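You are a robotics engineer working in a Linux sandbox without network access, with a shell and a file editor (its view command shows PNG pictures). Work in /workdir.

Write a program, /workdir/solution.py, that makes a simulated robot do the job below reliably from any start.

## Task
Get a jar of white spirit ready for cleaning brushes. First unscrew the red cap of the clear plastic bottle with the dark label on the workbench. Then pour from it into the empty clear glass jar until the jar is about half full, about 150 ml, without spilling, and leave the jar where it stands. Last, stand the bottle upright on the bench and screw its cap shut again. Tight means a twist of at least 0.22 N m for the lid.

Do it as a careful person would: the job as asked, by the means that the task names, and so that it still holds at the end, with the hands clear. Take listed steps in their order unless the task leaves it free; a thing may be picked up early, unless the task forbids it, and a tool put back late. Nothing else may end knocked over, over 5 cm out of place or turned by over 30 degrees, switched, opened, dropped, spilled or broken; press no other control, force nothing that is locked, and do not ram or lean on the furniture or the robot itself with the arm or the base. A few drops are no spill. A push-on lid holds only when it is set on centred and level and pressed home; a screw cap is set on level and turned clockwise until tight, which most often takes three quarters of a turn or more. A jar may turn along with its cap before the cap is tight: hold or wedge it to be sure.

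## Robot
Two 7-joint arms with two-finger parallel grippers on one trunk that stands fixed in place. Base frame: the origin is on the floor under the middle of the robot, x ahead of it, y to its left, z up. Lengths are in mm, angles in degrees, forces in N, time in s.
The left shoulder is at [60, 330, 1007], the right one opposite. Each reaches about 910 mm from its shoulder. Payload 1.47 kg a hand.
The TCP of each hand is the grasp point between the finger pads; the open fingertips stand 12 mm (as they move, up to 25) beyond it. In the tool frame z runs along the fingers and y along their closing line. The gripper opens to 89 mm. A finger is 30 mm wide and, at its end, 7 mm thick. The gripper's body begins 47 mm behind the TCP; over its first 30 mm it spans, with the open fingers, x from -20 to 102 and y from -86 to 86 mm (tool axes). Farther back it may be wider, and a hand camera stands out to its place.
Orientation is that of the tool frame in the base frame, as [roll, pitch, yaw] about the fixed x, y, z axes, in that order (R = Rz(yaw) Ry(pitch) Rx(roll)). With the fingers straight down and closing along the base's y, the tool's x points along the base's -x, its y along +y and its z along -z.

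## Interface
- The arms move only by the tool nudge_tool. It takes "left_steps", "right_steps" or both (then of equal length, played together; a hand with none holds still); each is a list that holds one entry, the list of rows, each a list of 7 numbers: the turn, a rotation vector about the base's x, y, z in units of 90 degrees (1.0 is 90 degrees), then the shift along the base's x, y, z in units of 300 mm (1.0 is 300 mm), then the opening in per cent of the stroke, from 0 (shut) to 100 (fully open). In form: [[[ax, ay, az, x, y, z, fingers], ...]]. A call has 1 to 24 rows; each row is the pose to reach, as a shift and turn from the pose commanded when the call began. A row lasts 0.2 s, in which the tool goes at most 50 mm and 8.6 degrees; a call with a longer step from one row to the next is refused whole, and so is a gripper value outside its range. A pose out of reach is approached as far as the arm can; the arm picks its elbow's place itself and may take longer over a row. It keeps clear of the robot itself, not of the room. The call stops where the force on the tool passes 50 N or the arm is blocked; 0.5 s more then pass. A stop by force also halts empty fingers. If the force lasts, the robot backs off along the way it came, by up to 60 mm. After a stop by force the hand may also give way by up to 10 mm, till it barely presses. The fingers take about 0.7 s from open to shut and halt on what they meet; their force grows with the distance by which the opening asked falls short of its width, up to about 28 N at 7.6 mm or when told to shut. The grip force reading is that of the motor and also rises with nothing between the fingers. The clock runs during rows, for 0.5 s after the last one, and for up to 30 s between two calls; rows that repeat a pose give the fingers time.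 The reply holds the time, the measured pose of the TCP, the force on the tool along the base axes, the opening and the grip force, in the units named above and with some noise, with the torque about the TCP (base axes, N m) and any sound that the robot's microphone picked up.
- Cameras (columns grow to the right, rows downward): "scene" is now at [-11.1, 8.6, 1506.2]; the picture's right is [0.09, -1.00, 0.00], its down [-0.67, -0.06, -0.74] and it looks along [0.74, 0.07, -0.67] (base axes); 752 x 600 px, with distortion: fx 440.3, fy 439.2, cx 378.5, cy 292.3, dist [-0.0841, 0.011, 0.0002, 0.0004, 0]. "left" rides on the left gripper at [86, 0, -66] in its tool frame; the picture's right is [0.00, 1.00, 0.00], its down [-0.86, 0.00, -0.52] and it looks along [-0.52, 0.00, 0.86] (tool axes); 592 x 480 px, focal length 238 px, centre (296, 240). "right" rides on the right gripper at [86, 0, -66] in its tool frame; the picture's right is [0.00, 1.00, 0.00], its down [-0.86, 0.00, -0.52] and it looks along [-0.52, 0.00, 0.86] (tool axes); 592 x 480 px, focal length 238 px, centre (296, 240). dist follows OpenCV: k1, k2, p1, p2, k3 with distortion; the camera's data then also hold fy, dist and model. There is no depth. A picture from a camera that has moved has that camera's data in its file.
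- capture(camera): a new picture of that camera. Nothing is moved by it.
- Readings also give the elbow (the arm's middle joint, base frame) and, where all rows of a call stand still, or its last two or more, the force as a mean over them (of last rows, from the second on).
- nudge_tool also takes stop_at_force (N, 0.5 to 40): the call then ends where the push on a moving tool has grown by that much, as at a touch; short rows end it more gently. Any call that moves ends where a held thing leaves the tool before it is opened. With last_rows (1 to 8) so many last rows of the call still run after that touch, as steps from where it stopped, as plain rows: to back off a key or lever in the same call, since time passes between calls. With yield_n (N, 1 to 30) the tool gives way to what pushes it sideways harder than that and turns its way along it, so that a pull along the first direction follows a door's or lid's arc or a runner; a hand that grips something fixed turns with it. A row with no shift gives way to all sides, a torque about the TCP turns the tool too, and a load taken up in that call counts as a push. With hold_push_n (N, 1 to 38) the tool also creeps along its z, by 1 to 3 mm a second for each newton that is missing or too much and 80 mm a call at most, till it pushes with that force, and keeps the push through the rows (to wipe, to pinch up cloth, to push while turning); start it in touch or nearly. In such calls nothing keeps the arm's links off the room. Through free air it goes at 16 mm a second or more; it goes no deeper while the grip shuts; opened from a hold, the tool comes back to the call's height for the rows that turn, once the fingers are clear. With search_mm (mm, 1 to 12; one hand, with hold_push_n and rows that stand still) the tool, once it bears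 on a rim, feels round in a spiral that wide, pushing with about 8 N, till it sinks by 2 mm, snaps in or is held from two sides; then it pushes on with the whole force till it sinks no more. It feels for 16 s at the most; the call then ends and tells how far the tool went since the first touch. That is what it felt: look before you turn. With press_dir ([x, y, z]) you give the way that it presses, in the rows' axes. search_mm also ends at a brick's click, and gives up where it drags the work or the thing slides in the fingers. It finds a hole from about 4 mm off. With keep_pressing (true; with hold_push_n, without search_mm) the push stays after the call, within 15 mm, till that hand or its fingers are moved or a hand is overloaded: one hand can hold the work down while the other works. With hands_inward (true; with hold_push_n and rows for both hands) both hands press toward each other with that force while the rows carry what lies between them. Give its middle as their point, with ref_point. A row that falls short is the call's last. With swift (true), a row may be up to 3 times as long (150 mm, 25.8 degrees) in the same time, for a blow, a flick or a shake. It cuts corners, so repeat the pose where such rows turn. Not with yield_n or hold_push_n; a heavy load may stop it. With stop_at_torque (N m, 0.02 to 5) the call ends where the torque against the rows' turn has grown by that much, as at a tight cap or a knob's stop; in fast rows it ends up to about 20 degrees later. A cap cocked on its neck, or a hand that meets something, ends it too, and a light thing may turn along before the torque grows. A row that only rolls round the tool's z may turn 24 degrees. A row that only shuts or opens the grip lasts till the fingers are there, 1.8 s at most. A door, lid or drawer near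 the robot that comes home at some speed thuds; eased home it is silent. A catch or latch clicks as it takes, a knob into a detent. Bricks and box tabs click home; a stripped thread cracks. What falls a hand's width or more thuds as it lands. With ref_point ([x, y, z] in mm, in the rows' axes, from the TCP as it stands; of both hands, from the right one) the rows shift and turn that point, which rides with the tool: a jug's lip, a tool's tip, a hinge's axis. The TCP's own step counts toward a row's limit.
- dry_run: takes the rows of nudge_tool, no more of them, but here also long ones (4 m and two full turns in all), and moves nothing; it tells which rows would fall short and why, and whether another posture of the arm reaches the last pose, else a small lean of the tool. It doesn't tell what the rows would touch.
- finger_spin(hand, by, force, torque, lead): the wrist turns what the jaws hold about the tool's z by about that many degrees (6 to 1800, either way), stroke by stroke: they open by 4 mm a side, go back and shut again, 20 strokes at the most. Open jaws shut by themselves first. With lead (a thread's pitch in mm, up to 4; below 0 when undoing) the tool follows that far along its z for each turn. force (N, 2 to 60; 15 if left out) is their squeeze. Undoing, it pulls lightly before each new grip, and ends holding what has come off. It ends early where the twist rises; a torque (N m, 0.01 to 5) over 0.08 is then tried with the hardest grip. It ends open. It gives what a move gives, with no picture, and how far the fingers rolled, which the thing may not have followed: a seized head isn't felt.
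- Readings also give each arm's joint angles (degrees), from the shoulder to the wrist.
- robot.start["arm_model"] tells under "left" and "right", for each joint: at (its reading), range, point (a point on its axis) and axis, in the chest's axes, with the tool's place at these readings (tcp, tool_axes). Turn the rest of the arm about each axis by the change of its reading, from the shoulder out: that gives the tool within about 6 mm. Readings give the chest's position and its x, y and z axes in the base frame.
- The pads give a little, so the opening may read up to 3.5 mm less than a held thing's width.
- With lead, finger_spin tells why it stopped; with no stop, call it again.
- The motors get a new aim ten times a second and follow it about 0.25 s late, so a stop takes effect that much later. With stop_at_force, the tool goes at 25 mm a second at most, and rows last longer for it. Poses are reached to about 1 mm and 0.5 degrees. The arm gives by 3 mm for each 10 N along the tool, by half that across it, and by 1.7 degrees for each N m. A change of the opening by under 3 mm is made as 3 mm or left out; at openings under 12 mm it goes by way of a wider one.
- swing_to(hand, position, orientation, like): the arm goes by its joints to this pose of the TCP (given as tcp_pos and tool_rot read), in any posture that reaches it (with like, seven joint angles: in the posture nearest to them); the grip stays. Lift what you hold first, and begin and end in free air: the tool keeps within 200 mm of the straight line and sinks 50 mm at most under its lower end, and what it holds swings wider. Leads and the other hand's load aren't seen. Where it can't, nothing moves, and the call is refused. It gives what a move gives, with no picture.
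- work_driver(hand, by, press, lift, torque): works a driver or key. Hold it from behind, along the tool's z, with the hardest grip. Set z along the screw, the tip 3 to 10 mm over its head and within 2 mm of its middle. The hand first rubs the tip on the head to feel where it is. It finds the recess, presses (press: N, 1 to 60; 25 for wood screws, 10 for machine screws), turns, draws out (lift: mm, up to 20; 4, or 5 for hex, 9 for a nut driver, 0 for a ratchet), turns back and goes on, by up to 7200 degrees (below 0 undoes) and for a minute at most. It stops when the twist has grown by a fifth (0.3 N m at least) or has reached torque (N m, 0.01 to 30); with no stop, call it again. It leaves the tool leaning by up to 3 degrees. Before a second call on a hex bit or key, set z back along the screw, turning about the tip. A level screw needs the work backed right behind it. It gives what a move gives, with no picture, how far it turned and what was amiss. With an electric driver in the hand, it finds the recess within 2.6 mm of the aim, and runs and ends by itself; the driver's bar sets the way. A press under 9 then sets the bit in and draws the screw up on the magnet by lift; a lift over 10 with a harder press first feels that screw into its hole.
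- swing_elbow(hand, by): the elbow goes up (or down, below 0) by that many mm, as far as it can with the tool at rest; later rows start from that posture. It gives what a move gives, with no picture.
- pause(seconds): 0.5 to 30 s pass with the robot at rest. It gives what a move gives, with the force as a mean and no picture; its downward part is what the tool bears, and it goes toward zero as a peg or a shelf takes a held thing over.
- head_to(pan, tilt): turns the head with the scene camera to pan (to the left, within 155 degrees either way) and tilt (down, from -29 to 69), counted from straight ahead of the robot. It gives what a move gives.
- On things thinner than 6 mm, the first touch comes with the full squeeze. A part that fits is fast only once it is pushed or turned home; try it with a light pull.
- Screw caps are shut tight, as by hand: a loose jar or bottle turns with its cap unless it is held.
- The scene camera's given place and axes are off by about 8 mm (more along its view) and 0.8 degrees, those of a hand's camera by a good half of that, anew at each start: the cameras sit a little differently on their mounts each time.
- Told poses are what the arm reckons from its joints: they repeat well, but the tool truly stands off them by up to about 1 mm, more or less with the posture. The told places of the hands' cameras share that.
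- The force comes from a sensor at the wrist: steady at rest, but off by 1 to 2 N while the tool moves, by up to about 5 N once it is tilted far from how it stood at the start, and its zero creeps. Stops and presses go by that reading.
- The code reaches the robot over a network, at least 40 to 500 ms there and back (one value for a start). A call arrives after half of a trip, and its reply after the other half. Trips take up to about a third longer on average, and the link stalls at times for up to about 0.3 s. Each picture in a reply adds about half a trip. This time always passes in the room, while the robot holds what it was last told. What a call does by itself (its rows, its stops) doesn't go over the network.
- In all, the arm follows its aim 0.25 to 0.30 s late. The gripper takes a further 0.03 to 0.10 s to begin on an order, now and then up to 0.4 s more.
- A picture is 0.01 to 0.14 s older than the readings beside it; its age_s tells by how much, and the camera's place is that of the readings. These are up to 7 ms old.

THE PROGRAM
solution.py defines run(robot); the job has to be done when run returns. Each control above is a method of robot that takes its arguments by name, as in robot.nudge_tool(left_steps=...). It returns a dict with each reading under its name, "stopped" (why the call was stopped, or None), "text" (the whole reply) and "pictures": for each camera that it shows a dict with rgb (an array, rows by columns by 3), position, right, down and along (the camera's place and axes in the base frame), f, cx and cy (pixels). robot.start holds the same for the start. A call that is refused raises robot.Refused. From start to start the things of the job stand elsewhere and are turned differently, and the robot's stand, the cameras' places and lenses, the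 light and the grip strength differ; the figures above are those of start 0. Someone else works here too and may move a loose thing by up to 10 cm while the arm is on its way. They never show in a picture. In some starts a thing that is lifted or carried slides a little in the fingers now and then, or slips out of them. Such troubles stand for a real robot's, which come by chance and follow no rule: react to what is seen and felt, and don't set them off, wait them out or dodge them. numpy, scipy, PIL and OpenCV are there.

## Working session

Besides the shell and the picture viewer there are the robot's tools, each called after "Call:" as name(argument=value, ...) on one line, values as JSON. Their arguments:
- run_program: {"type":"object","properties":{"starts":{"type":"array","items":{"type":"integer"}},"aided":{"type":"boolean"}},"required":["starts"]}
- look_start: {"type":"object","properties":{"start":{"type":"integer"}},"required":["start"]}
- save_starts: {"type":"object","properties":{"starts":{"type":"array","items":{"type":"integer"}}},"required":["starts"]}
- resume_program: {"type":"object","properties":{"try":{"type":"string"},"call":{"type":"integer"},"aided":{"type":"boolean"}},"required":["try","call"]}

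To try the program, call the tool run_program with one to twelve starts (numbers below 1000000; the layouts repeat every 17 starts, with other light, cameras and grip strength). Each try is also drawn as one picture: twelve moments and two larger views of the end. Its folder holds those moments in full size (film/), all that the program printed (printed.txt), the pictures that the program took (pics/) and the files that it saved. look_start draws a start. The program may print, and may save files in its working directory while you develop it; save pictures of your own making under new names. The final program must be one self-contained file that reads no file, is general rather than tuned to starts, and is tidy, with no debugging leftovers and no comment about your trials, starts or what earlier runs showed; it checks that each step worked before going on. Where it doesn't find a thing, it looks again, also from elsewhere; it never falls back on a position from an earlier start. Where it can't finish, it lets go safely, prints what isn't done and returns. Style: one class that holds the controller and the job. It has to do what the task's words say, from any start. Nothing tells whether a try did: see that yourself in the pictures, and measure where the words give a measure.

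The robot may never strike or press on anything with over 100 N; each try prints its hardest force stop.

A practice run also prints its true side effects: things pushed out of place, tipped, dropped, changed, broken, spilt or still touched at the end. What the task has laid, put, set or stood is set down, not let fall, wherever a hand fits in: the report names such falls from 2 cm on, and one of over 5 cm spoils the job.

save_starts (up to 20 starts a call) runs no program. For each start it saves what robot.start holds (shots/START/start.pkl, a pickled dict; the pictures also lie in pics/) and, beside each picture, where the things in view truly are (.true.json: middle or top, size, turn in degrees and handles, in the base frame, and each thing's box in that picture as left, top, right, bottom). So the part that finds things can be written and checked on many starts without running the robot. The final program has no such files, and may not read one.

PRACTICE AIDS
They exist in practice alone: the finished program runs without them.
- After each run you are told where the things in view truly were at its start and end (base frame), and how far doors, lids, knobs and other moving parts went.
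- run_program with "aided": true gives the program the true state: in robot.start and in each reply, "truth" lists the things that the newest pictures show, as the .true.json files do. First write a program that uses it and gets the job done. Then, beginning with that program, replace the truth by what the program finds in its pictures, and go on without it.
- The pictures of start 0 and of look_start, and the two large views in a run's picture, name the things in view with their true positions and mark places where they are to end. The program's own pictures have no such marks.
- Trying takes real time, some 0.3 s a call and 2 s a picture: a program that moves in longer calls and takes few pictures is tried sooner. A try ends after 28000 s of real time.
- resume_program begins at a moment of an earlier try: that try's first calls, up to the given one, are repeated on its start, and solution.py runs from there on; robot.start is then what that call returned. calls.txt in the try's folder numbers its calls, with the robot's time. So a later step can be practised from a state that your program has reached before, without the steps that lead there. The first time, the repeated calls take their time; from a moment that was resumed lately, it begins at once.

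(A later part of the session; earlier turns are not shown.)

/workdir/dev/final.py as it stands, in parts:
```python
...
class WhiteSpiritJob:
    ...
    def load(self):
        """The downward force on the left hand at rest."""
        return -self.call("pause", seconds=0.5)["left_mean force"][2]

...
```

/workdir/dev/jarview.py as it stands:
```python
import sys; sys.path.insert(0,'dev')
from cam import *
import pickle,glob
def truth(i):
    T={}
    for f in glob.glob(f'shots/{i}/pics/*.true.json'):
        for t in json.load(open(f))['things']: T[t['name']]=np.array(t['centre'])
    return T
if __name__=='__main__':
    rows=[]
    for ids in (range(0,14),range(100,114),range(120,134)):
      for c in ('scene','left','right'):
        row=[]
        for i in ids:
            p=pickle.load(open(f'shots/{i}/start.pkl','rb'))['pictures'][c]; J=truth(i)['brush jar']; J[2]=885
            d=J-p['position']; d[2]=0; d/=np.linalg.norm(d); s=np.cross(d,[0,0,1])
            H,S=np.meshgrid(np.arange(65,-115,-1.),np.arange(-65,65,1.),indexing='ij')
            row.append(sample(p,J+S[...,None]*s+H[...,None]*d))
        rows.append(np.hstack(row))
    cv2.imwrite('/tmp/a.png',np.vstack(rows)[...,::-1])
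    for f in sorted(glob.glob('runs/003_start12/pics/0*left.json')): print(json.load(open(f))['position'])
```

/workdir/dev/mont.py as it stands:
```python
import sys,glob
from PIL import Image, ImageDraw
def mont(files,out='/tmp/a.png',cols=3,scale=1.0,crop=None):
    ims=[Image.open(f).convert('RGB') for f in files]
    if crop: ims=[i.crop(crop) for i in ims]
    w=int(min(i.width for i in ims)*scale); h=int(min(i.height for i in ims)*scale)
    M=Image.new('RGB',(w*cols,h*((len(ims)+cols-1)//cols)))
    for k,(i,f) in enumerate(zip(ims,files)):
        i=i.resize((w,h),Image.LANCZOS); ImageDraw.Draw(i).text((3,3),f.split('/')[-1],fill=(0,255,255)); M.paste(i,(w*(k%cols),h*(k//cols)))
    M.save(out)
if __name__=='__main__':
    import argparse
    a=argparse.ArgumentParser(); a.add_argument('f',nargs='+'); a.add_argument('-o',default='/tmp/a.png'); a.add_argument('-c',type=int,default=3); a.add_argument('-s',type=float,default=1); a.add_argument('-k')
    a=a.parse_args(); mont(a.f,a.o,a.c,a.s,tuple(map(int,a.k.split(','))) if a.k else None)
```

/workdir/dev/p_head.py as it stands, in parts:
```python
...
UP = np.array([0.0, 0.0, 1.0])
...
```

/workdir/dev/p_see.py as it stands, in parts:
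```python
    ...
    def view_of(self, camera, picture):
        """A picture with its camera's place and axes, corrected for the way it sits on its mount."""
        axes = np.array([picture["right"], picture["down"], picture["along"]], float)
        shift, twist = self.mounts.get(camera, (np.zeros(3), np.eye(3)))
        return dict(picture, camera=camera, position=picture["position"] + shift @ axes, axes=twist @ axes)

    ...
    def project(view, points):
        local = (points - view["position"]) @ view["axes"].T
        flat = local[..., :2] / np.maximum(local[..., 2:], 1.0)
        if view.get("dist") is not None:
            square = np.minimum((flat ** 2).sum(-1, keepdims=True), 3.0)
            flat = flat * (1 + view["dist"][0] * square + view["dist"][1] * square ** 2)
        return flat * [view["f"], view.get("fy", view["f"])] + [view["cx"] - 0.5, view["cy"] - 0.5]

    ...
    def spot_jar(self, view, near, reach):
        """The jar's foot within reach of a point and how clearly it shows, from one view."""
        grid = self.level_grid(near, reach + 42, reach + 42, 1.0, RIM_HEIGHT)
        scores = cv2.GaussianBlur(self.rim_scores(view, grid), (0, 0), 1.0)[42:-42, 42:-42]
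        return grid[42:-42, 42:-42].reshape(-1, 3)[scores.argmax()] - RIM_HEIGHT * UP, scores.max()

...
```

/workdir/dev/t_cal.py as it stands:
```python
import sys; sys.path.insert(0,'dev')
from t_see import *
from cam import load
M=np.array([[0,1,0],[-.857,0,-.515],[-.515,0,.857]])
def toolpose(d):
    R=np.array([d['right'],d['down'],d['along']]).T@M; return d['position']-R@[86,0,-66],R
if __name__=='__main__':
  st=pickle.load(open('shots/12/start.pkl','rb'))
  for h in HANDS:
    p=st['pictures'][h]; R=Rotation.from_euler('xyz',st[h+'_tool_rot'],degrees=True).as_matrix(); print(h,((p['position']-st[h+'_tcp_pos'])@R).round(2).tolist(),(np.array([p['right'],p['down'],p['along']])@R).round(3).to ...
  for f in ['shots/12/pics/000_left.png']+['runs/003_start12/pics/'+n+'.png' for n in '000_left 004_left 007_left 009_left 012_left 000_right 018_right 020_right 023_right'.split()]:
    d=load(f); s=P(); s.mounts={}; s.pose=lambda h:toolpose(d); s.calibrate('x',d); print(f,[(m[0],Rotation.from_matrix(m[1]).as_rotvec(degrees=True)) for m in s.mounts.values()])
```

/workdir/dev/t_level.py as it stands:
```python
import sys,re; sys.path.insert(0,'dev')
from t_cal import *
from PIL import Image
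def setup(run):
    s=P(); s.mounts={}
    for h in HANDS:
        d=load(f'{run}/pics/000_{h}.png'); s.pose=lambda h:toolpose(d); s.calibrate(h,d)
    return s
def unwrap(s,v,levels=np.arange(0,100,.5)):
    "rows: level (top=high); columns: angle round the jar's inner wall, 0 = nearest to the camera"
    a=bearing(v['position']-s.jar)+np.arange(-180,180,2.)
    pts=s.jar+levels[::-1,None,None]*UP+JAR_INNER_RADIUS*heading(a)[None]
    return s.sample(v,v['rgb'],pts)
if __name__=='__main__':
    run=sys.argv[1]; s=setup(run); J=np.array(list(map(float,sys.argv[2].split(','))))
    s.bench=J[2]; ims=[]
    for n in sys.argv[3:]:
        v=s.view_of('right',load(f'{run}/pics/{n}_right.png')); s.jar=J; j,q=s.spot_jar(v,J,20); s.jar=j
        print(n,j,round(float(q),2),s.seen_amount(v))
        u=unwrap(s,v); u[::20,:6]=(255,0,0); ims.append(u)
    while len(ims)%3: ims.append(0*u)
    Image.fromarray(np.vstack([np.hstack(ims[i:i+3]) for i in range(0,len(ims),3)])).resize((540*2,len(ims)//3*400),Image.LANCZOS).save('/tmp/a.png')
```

View /workdir/runs/009_start16/film.png

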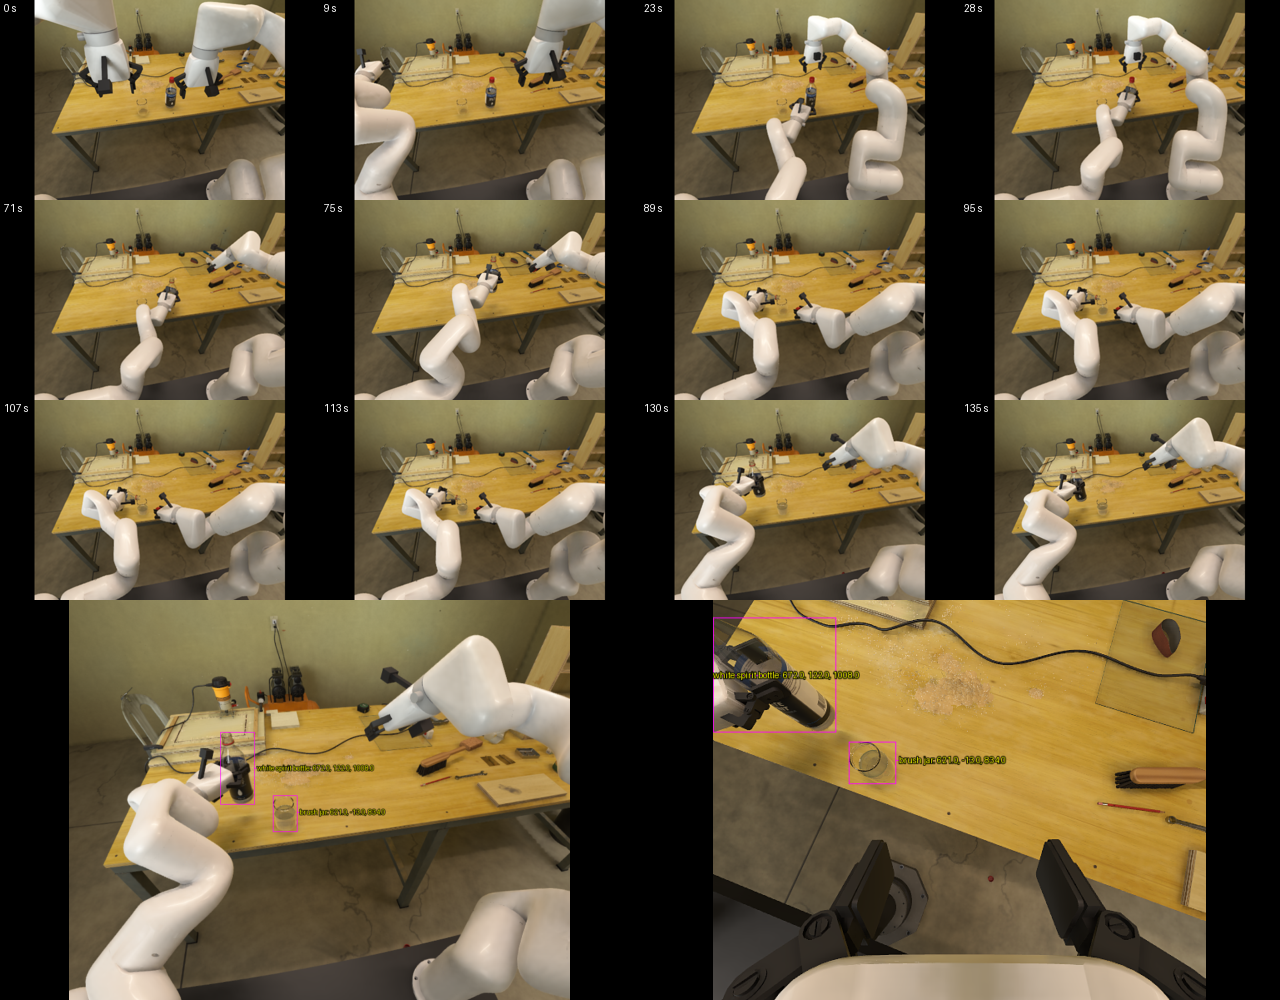

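```bash
cd /workdir; python3 - <<'EOF'
from PIL import Image
ims=[Image.open(f'runs/009_start{s}/film.png').convert('RGB').crop((60,600,1220,1000)) for s in (5,7,15,3,11,0)]
M=Image.new('RGB',(1160*2,400*3))
for k,i in enumerate(ims): M.paste(i,(1160*(k%2),400*(k//2)))
M.save('/tmp/a.png')
EOF
```

```text
(no output)
```

View /tmp/a.png

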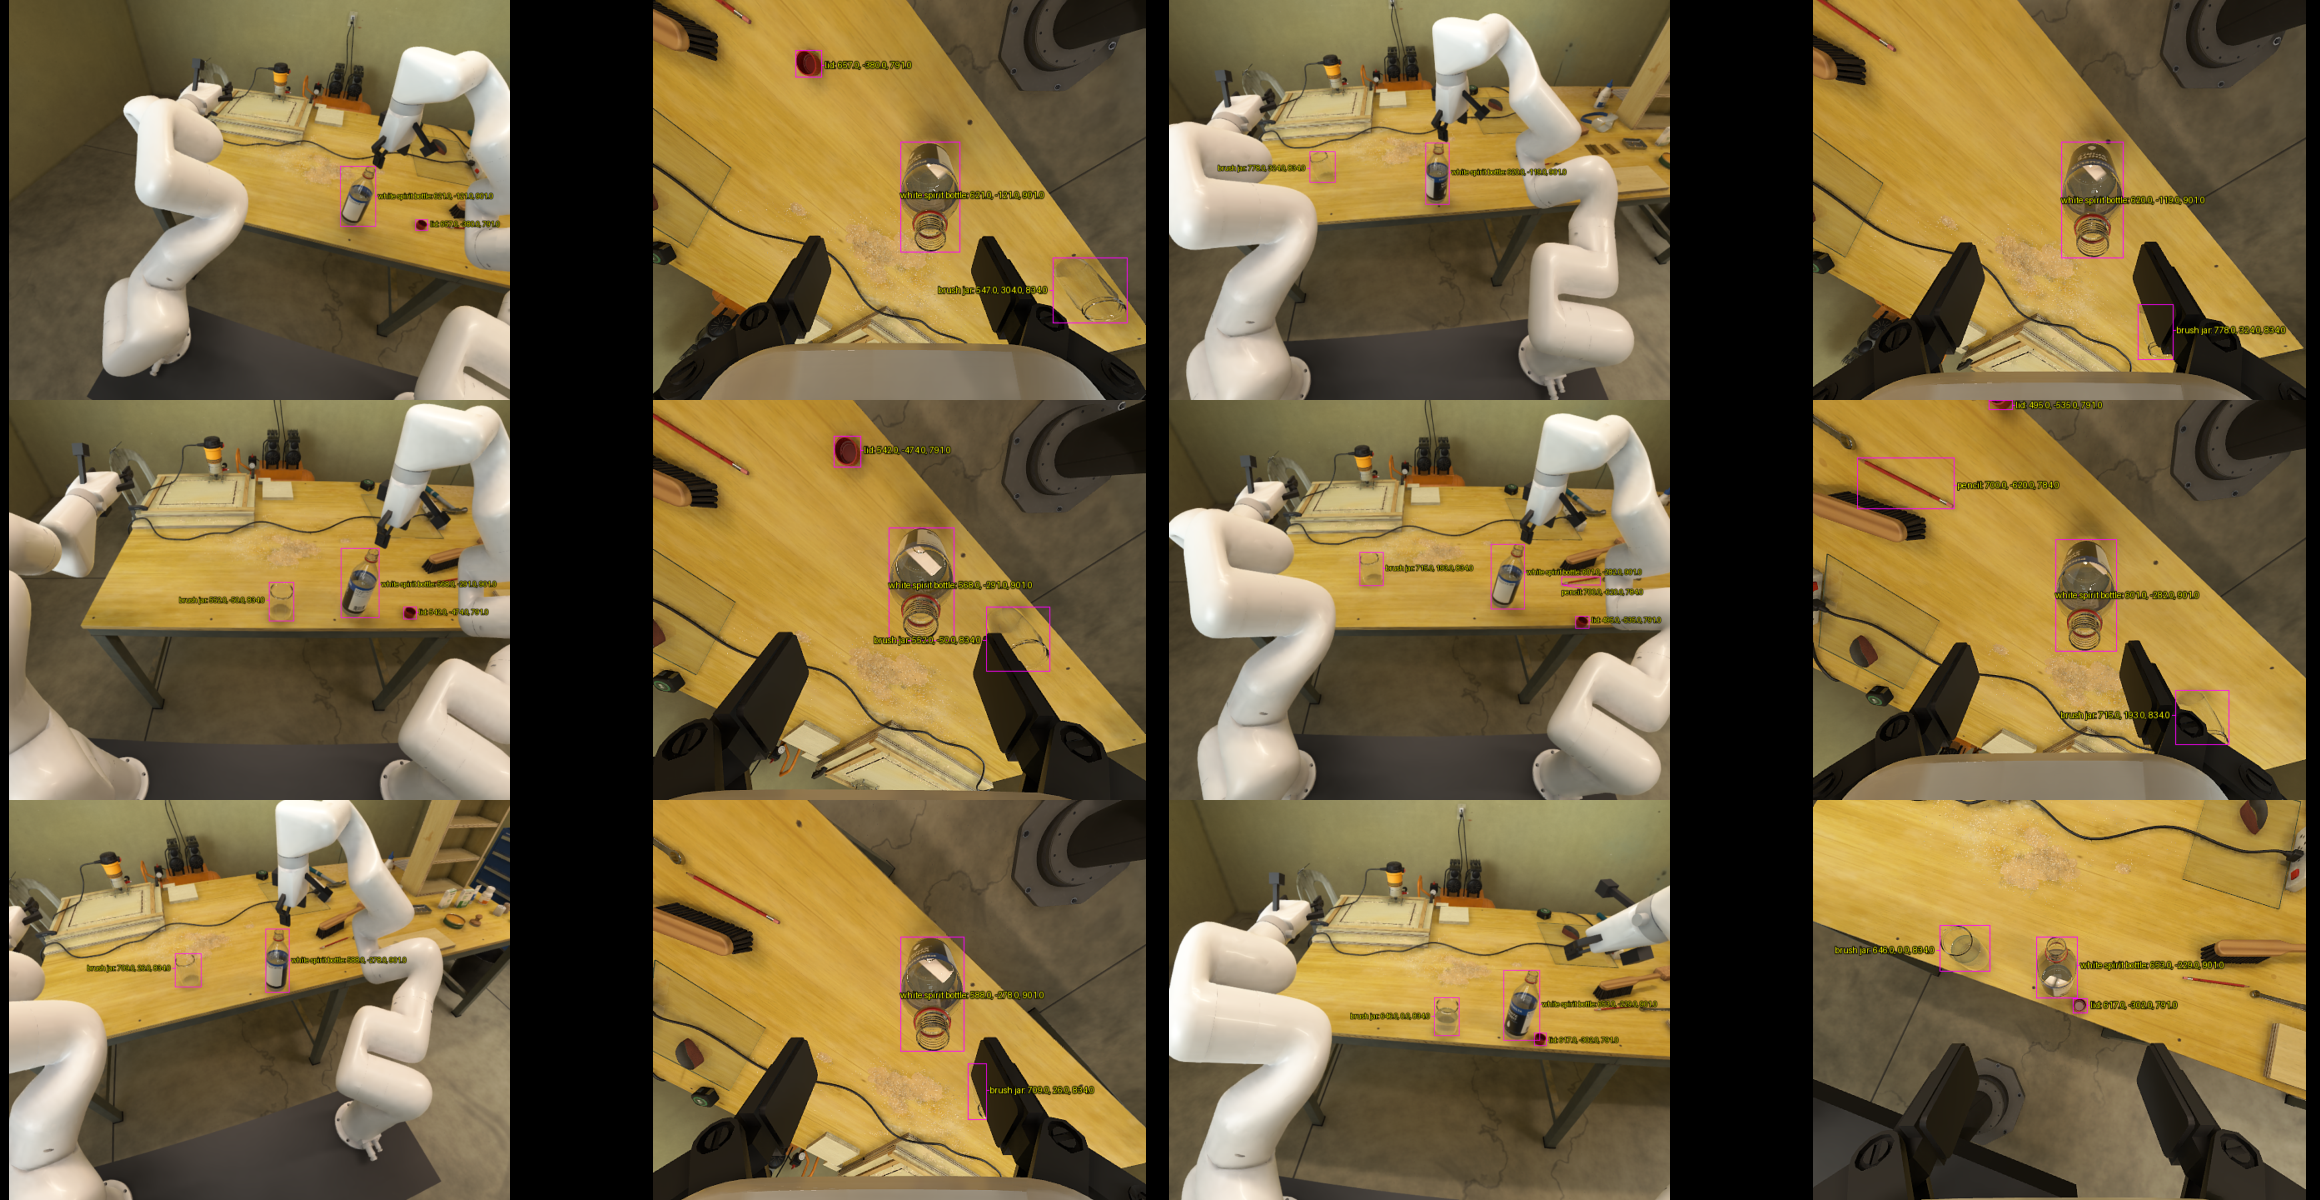

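```bash
cd /workdir; cat > dev/t_level2.py <<'EOF'
import sys,re; sys.path.insert(0,'dev')
from t_level import *
ims=[];cr=[]
for run,J in (('runs/009_start16',(621,-13,780.)),('runs/009_start0',(646,0,780.))):
    s=setup(run); J=np.array(J); s.bench=780; s.jar=J
    base=load(f'{run}/pics/000_scene.png')
    for k,f in enumerate(sorted(glob.glob(run+'/film/*.png'))[-7:-1]):
        d=dict(base,rgb=cv2.imread(f)[...,::-1].copy())
        v=s.view_of('scene',d); j,q=s.spot_jar(v,J,60); s.jar=j; print(f,d['rgb'].shape,j,round(float(q),2))
        u=unwrap(s,v); u[::20,:6]=(255,0,0); ims.append(u)
        c=s.project(v,j+50*UP).astype(int); cr.append(cv2.resize(d['rgb'][c[1]-50:c[1]+50,c[0]-45:c[0]+45],(180,200),interpolation=cv2.INTER_CUBIC))
Image.fromarray(np.vstack([np.hstack(x[i:i+6]) for i in (0,6) for x in (cr,ims)])).resize((1620,1200),Image.LANCZOS).save('/tmp/a.png')
EOF
python3 dev/t_level2.py
```

```text
runs/009_start16/film/05_75s.png (400, 640, 3) [566. -71. 780.] 0.09
runs/009_start16/film/06_89s.png (400, 640, 3) [561. -72. 780.] 0.1
runs/009_start16/film/07_95s.png (400, 640, 3) [561. -72. 780.] 0.1
runs/009_start16/film/08_107s.png (400, 640, 3) [561. -72. 780.] 0.1
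runs/009_start16/film/09_113s.png (400, 640, 3) [561. -72. 780.] 0.1
runs/009_start16/film/10_130s.png (400, 640, 3) [561. -72. 780.] 0.11
runs/009_start0/film/05_90s.png (400, 640, 3) [652. -48. 780.] 0.15
runs/009_start0/film/06_112s.png (400, 640, 3) [597.  56. 780.] 0.11
runs/009_start0/film/07_125s.png (400, 640, 3) [597.  56. 780.] 0.11
runs/009_start0/film/08_140s.png (400, 640, 3) [597.  56. 780.] 0.11
runs/009_start0/film/09_158s.png (400, 640, 3) [597.  56. 780.] 0.11
runs/009_start0/film/10_181s.png (400, 640, 3) [651. -48. 780.] 0.15
```

View /tmp/a.png

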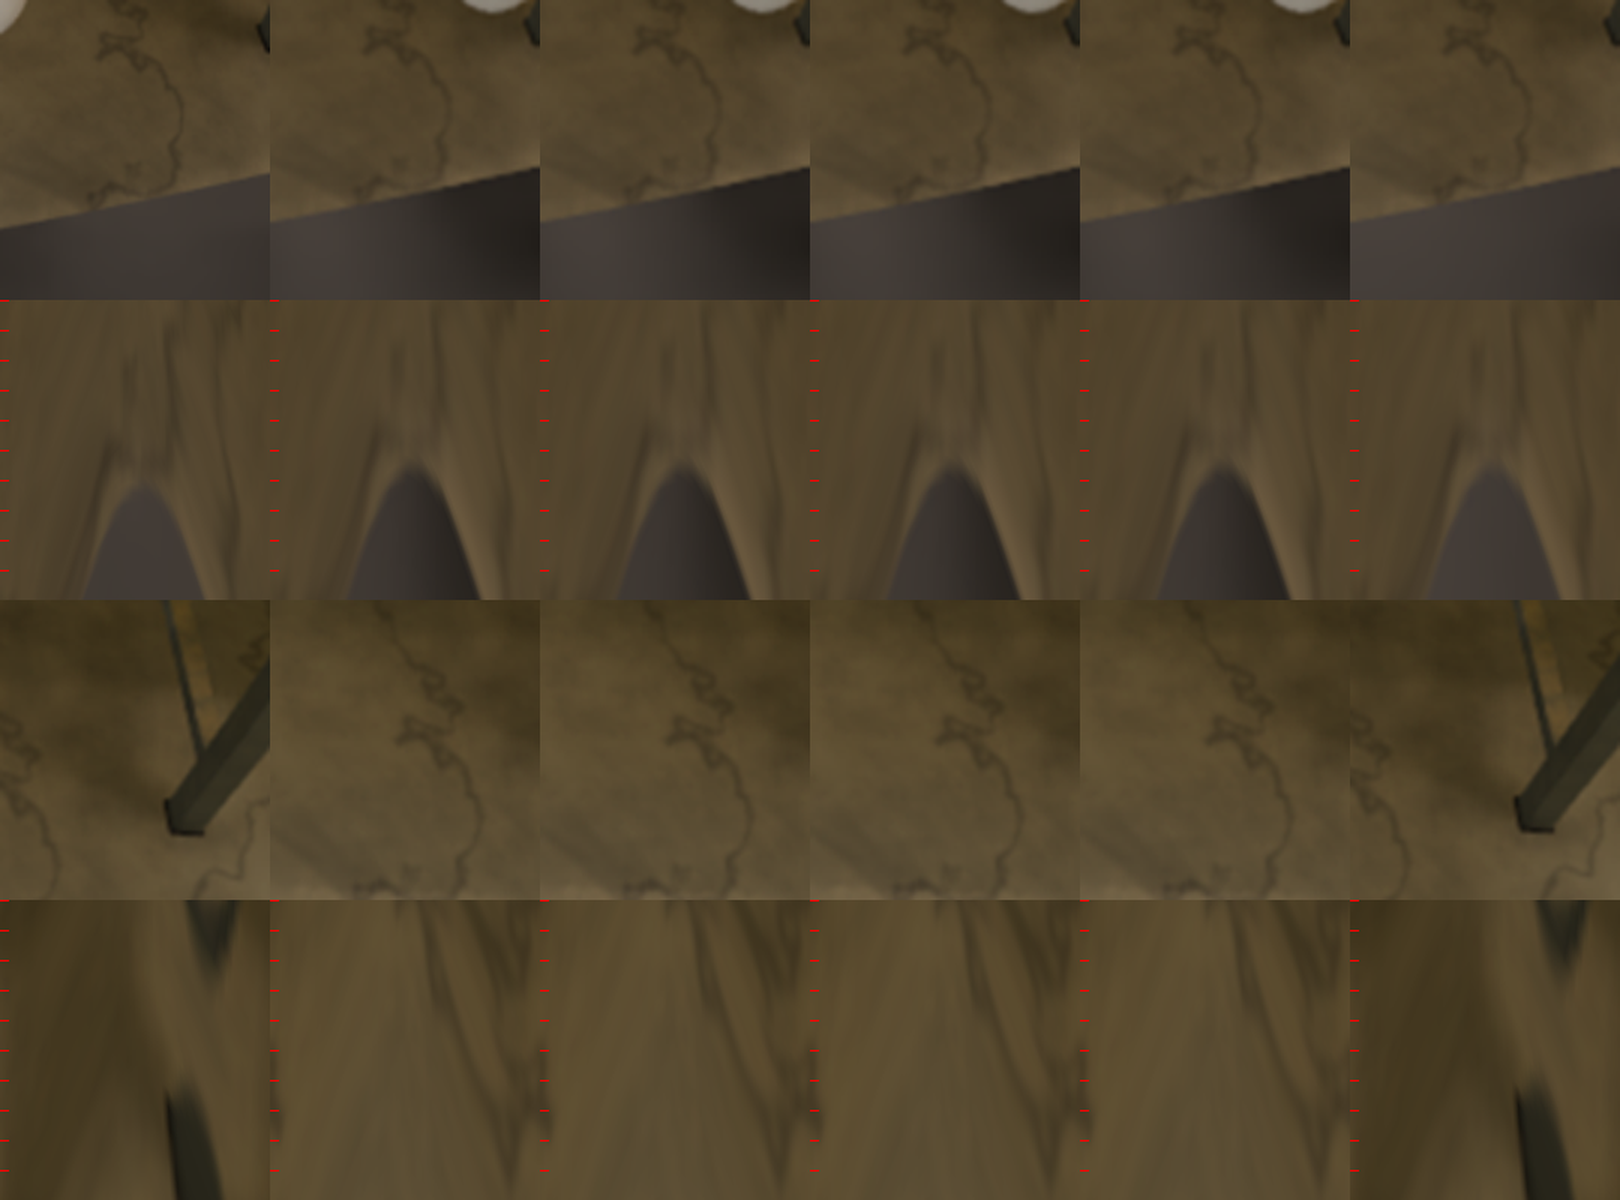

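```bash
cd /workdir; ls runs; ls runs/004_start12/pics/*scene.png runs/005_start12/pics/*scene.png; ls runs/004_start12/pics | wc -l; python3 dev/mont.py runs/009_start8/pics/*right.png -c 3 -s 0.8; ls runs/009_start8/pics/*right.png
```

```text
002_start0
003_start12
004_start12
005_start12
008_start14
008_start15
008_start4
008_start9
009_start0
009_start11
009_start15
009_start16
009_start3
009_start5
009_start7
009_start8
runs/004_start12/pics/051_scene.png
runs/004_start12/pics/061_scene.png
runs/004_start12/pics/132_scene.png
runs/004_start12/pics/142_scene.png
66
runs/009_start8/pics/000_right.png
runs/009_start8/pics/007_right.png
runs/009_start8/pics/010_right.png
runs/009_start8/pics/015_right.png
runs/009_start8/pics/021_right.png
runs/009_start8/pics/028_right.pngls: cannot access 'runs/005_start12/pics/*scene.png': No such file or directory
```

View /tmp/a.png

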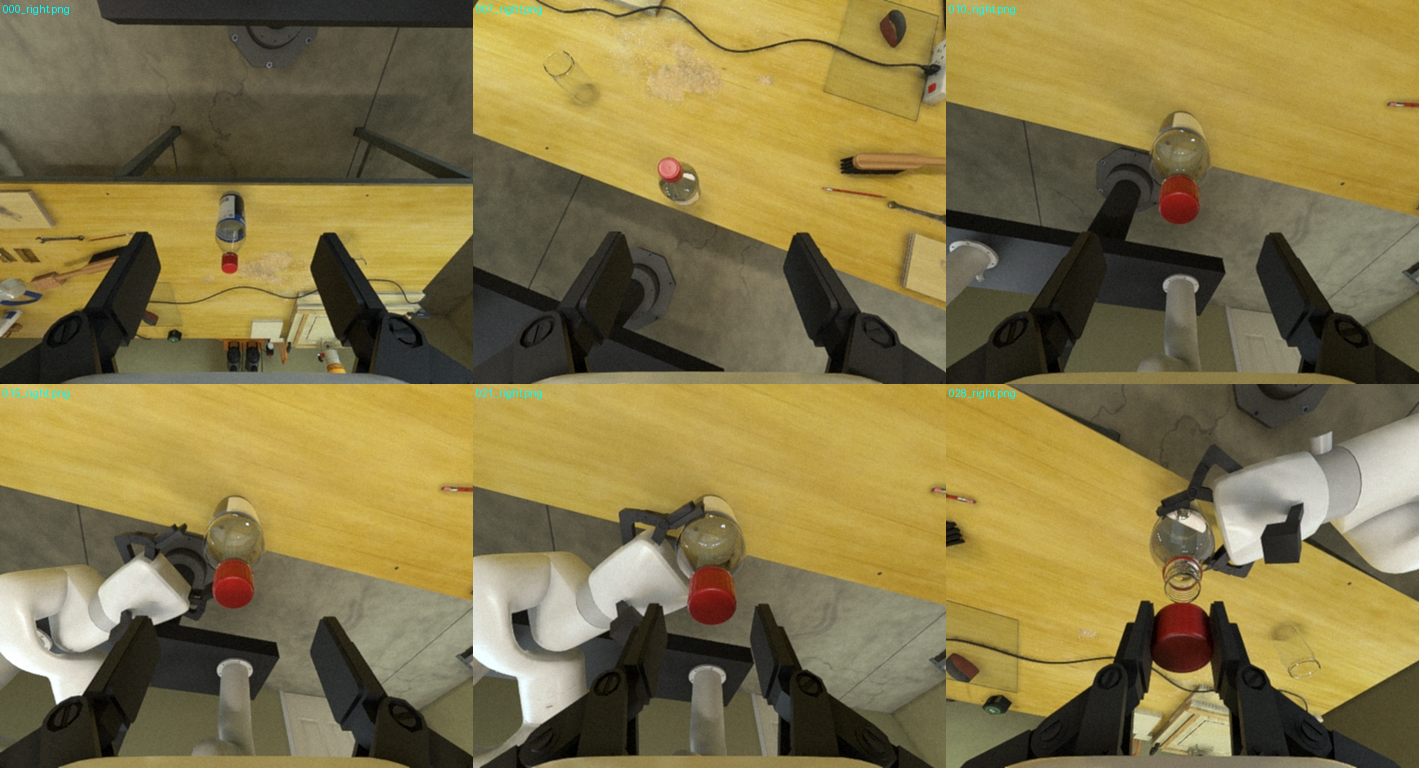

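```bash
cd /workdir; cat > dev/t_level2.py <<'EOF'
import sys,re; sys.path.insert(0,'dev')
from t_level import *
ims=[];cr=[]
run='runs/004_start12'; s=P(); s.mounts={}; J=np.array((641,259,780.)); s.bench=780; s.jar=J
for f in sorted(glob.glob(run+'/pics/*scene.png')):
        d=load(f)
        v=s.view_of('scene',d); j,q=s.spot_jar(v,J,60); s.jar=j; print(f,d['rgb'].shape,j,round(float(q),2))
        u=unwrap(s,v); u[::20,:6]=(255,0,0); ims.append(u)
        c=s.project(v,j+50*UP).astype(int); cr.append(cv2.resize(d['rgb'][c[1]-50:c[1]+50,c[0]-45:c[0]+45],(180,200),interpolation=cv2.INTER_CUBIC))
Image.fromarray(np.vstack([np.hstack(x) for x in (cr,ims)])).resize((1440,800),Image.LANCZOS).save('/tmp/a.png')
EOF
python3 dev/t_level2.py
```

```text
runs/004_start12/pics/051_scene.png (600, 752, 3) [635. 247. 780.] 0.39
runs/004_start12/pics/061_scene.png (600, 752, 3) [635. 247. 780.] 0.39
runs/004_start12/pics/132_scene.png (600, 752, 3) [635. 247. 780.] 0.4
runs/004_start12/pics/142_scene.png (600, 752, 3) [635. 247. 780.] 0.41
```

View /tmp/a.png

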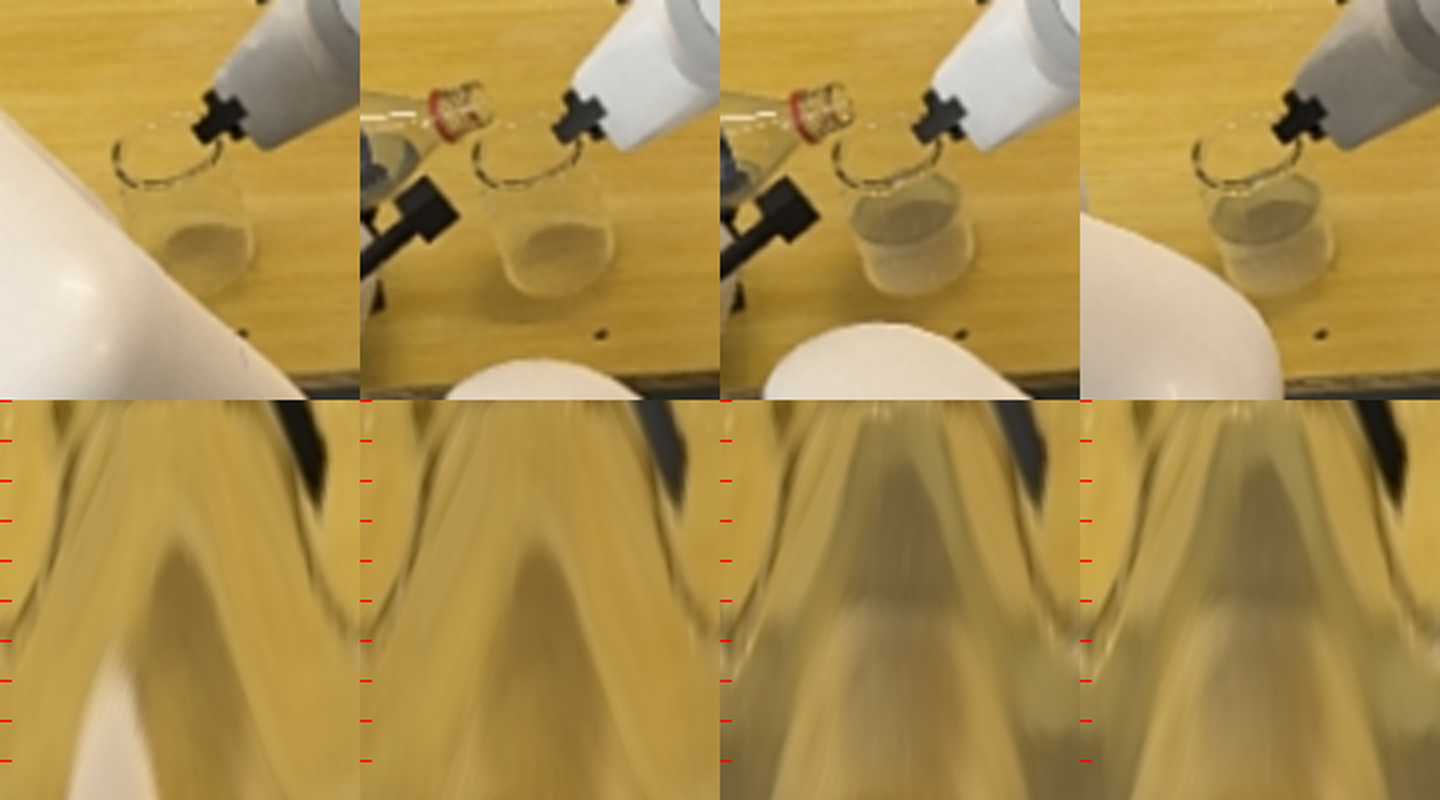

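```bash
cd /workdir; for d in runs/008_* runs/009_*; do echo $d $(grep -m1 -o 'jar=\[[^]]*\]' $d/printed.txt) $(grep -m1 survey $d/printed.txt | sed 's/.*), array(//; s/).*//') '|' $(grep 'track_jar (True' $d/printed.txt | sed 's/.*array(//; s/, *7[78].*/]/' | tr -d ' ' | tr '\n' ' '); done; python3 dev/t_see.py 2>&1 | tail -45
```

```text
runs/008_start14 jar=[726, 216, 834] [728. , 220. , 777.4] | [771.,232.]
runs/008_start15 jar=[552, -50, 834] [548. , -57. , 789.9] | [551.,-54.] [554.,-54.] [552.,-57.] [551.,-51.] [551.,-49.]
runs/008_start4 jar=[658, 14, 834] [655. , 14. , 780.4] | [656.,16.] [659.,15.] [658.,15.] [658.,16.]
runs/008_start9 jar=[596, 41, 834] [598. , 45. , 777.5] | [600.,43.] [600.,41.]
runs/009_start0 jar=[646, 0, 834] [644. , -4. , 789.6] | [649.,-5.] [649.,-4.] [649.,-2.] [648.,1.] [648.,2.] [648.,2.] [647.,2.]
runs/009_start11 jar=[709, 26, 834] [705., 28., 778.] | [709.,27.] [709.,24.] [702.,27.]
runs/009_start15 jar=[552, -50, 834] [548. , -57. , 789.9] | [551.,-55.] [553.,-53.] [555.,-58.] [551.,-52.] [551.,-49.] [551.,-48.]
runs/009_start16 jar=[621, -13, 834] [621. , -11. , 776.5] | [621.,-13.] [623.,-15.] [622.,-15.] [623.,-14.] [622.,-14.]
runs/009_start3 jar=[715, 193, 834] [711. , 176. , 790.8] | [719.,176.]
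runs/009_start5 jar=[547, 304, 834] [540. , 304. , 780.6] | [546.,307.] [546.,306.]
runs/009_start7 jar=[778, 324, 834] [787. , 326. , 783.8] | [780.,323.] [780.,324.] [786.,327.]
runs/009_start8 jar=[765, 191, 834] [770. , 200. , 771.1] |
101 2 [-5.   0.2  0.3] [-2. -1.] 0.57/0.24 0.02/0.22 0.50/0.26 0.9s
102 2 [-26.   2.   6.] [-6.  2.] 0.53/0.24 0.29/0.28 0.53/0.27 0.8s
103 2 [ 5.6  3.4 -7.6] [10.  9.] 0.26/0.25 0.43/0.25 0.50/0.27 0.9s
104 2 [ 14.6  13.6 -14.9] [13.  7.] 0.50/0.27 0.01/0.26 0.52/0.27 0.8s
105 2 [-16.7  16.4   9.4] [-13.  -4.] 0.47/0.27 0.00/0.24 0.53/0.26 0.9s
106 2 [-3.4  0.7  1.7] [-2.  0.] 0.45/0.26 0.43/0.25 0.40/0.30 0.9s
107 2 None [3. 2.] 0.60/0.28 0.52/0.29 0.45/0.23 0.9s
108 2 [-7.4 -1.3  1.3] [ 1. -2.] 0.55/0.26 0.23/0.24 0.60/0.27 0.9s
109 2 [-15.1   3.7   7. ] [-4. -3.] 0.31/0.27 0.00/0.30 0.53/0.26 0.8s
110 2 [ 7.1 -2.6 -5.7] [16.  7.] 0.51/0.23 0.17/0.24 0.53/0.26 0.9s
111 2 [-3.4  2.6  3.9] [-6.  2.] 0.53/0.26 0.47/0.21 0.44/0.27 0.9s
112 2 [ 4.9 -5.1 -8.9] [4. 2.] 0.52/0.25 0.52/0.26 0.62/0.32 0.9s
113 2 [-7.   3.4  6.1] [ 1. -2.] 0.00/0.25 0.01/0.26 0.44/0.26 1.0s
114 2 [ 4.7 -1.8 -2.3] [6. 4.] 0.54/0.28 0.47/0.24 0.57/0.27 1.0s
115 2 [-25.8  -2.1  19.4] [-15.   7.] 0.50/0.26 0.32/0.25 0.43/0.24 0.9s
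116 2 [-9.1  0.8  2.4] [-2. -4.] 0.02/0.26 0.43/0.29 0.54/0.32 1.0s
117 2 [-8.9  3.8  4.9] [-4.  2.] 0.57/0.25 0.51/0.24 0.44/0.24 0.9s
118 2 [-1.7  0.6  0.7] [-6. -2.] 0.49/0.26 0.50/0.28 0.45/0.25 1.0s
119 2 [-1.8  2.8  1.6] [2. 2.] 0.50/0.25 0.35/0.25 0.53/0.32 0.9s
120 2 [ 2.3 -2.4 -3.1] [-1. -1.] 0.43/0.27 0.42/0.25 0.40/0.22 1.0s
121 2 [-9.2 -8.2  6.9] [-9. -3.] 0.47/0.25 0.47/0.25 0.47/0.23 0.9s
122 2 [-21.4  11.6  12.5] [-12.  -9.] 0.55/0.26 0.00/0.25 0.59/0.31 0.9s
123 2 [-3.  -2.   0.4] [-1. -2.] 0.43/0.28 0.52/0.29 0.53/0.29 1.0s
124 2 [-8.6 -3.8  2.3] [-8.  2.] 0.58/0.28 0.56/0.27 0.60/0.27 1.0s
125 2 [-2.2  2.1 -4.3] [-1.  2.] 0.50/0.27 0.30/0.25 0.60/0.37 1.0s
126 2 [-6.8  2.9  2.5] [1. 1.] 0.00/0.25 0.49/0.32 0.53/0.28 0.9s
127 2 [ 0.2 -3.4 -1.1] [ 4. -1.] 0.59/0.26 0.04/0.25 0.57/0.29 1.0s
128 2 [-7.9 -2.6  3. ] [ 2. -2.] 0.54/0.24 0.50/0.21 0.49/0.27 0.9s
129 2 [-25.4   0.3  13.6] [-9. -2.] 0.55/0.26 0.53/0.27 0.47/0.23 0.9s
130 2 [-10.6   0.4   2.1] [ 8. -1.] 0.10/0.24 0.03/0.27 0.47/0.25 1.0s
131 2 [-1.7 -3.  -3.5] [0. 0.] 0.52/0.25 0.46/0.27 0.54/0.27 0.9s
132 2 None [1. 3.] 0.54/0.23 0.21/0.25 0.61/0.30 0.9s
133 2 [-3.8  9.2  2.9] [-1.  3.] 0.56/0.24 0.29/0.25 0.59/0.30 0.9s
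134 2 [-3.8  1.6  3.7] [-4.  0.] 0.55/0.25 0.52/0.26 0.55/0.27 1.1s
135 2 [-3.8 -1.  -3. ] [-2. -2.] 0.57/0.28 0.06/0.21 0.54/0.30 1.1s
136 2 None [-2.  0.] 0.54/0.25 0.32/0.24 0.47/0.25 0.9s
137 2 [ 8.5  2.6 -9.4] [7. 9.] 0.31/0.26 0.05/0.21 0.45/0.24 0.9s
138 2 [-13.1  -3.    7.9] [-7. -4.] 0.50/0.27 0.54/0.27 0.61/0.33 1.0s
139 2 [ 0.8 -4.3 -0.8] [ 3. -6.] 0.10/0.26 0.45/0.28 0.43/0.23 1.3s
B [-6.6  0.8  1.8] [10.   4.3  6.8]
spot [-3.  -0.1] [6.3 2.7] 83
25 15 [ 2.3 -0.  31.7] [8.3 5.1 1.9]
35 45 [ 1.3  1.  40.4] [5.4 3.2 2.9]
45 31 [-0.9  0.5 48.4] [3.6 2.3 2.6]
55 0 [nan nan nan] [nan nan nan]
```

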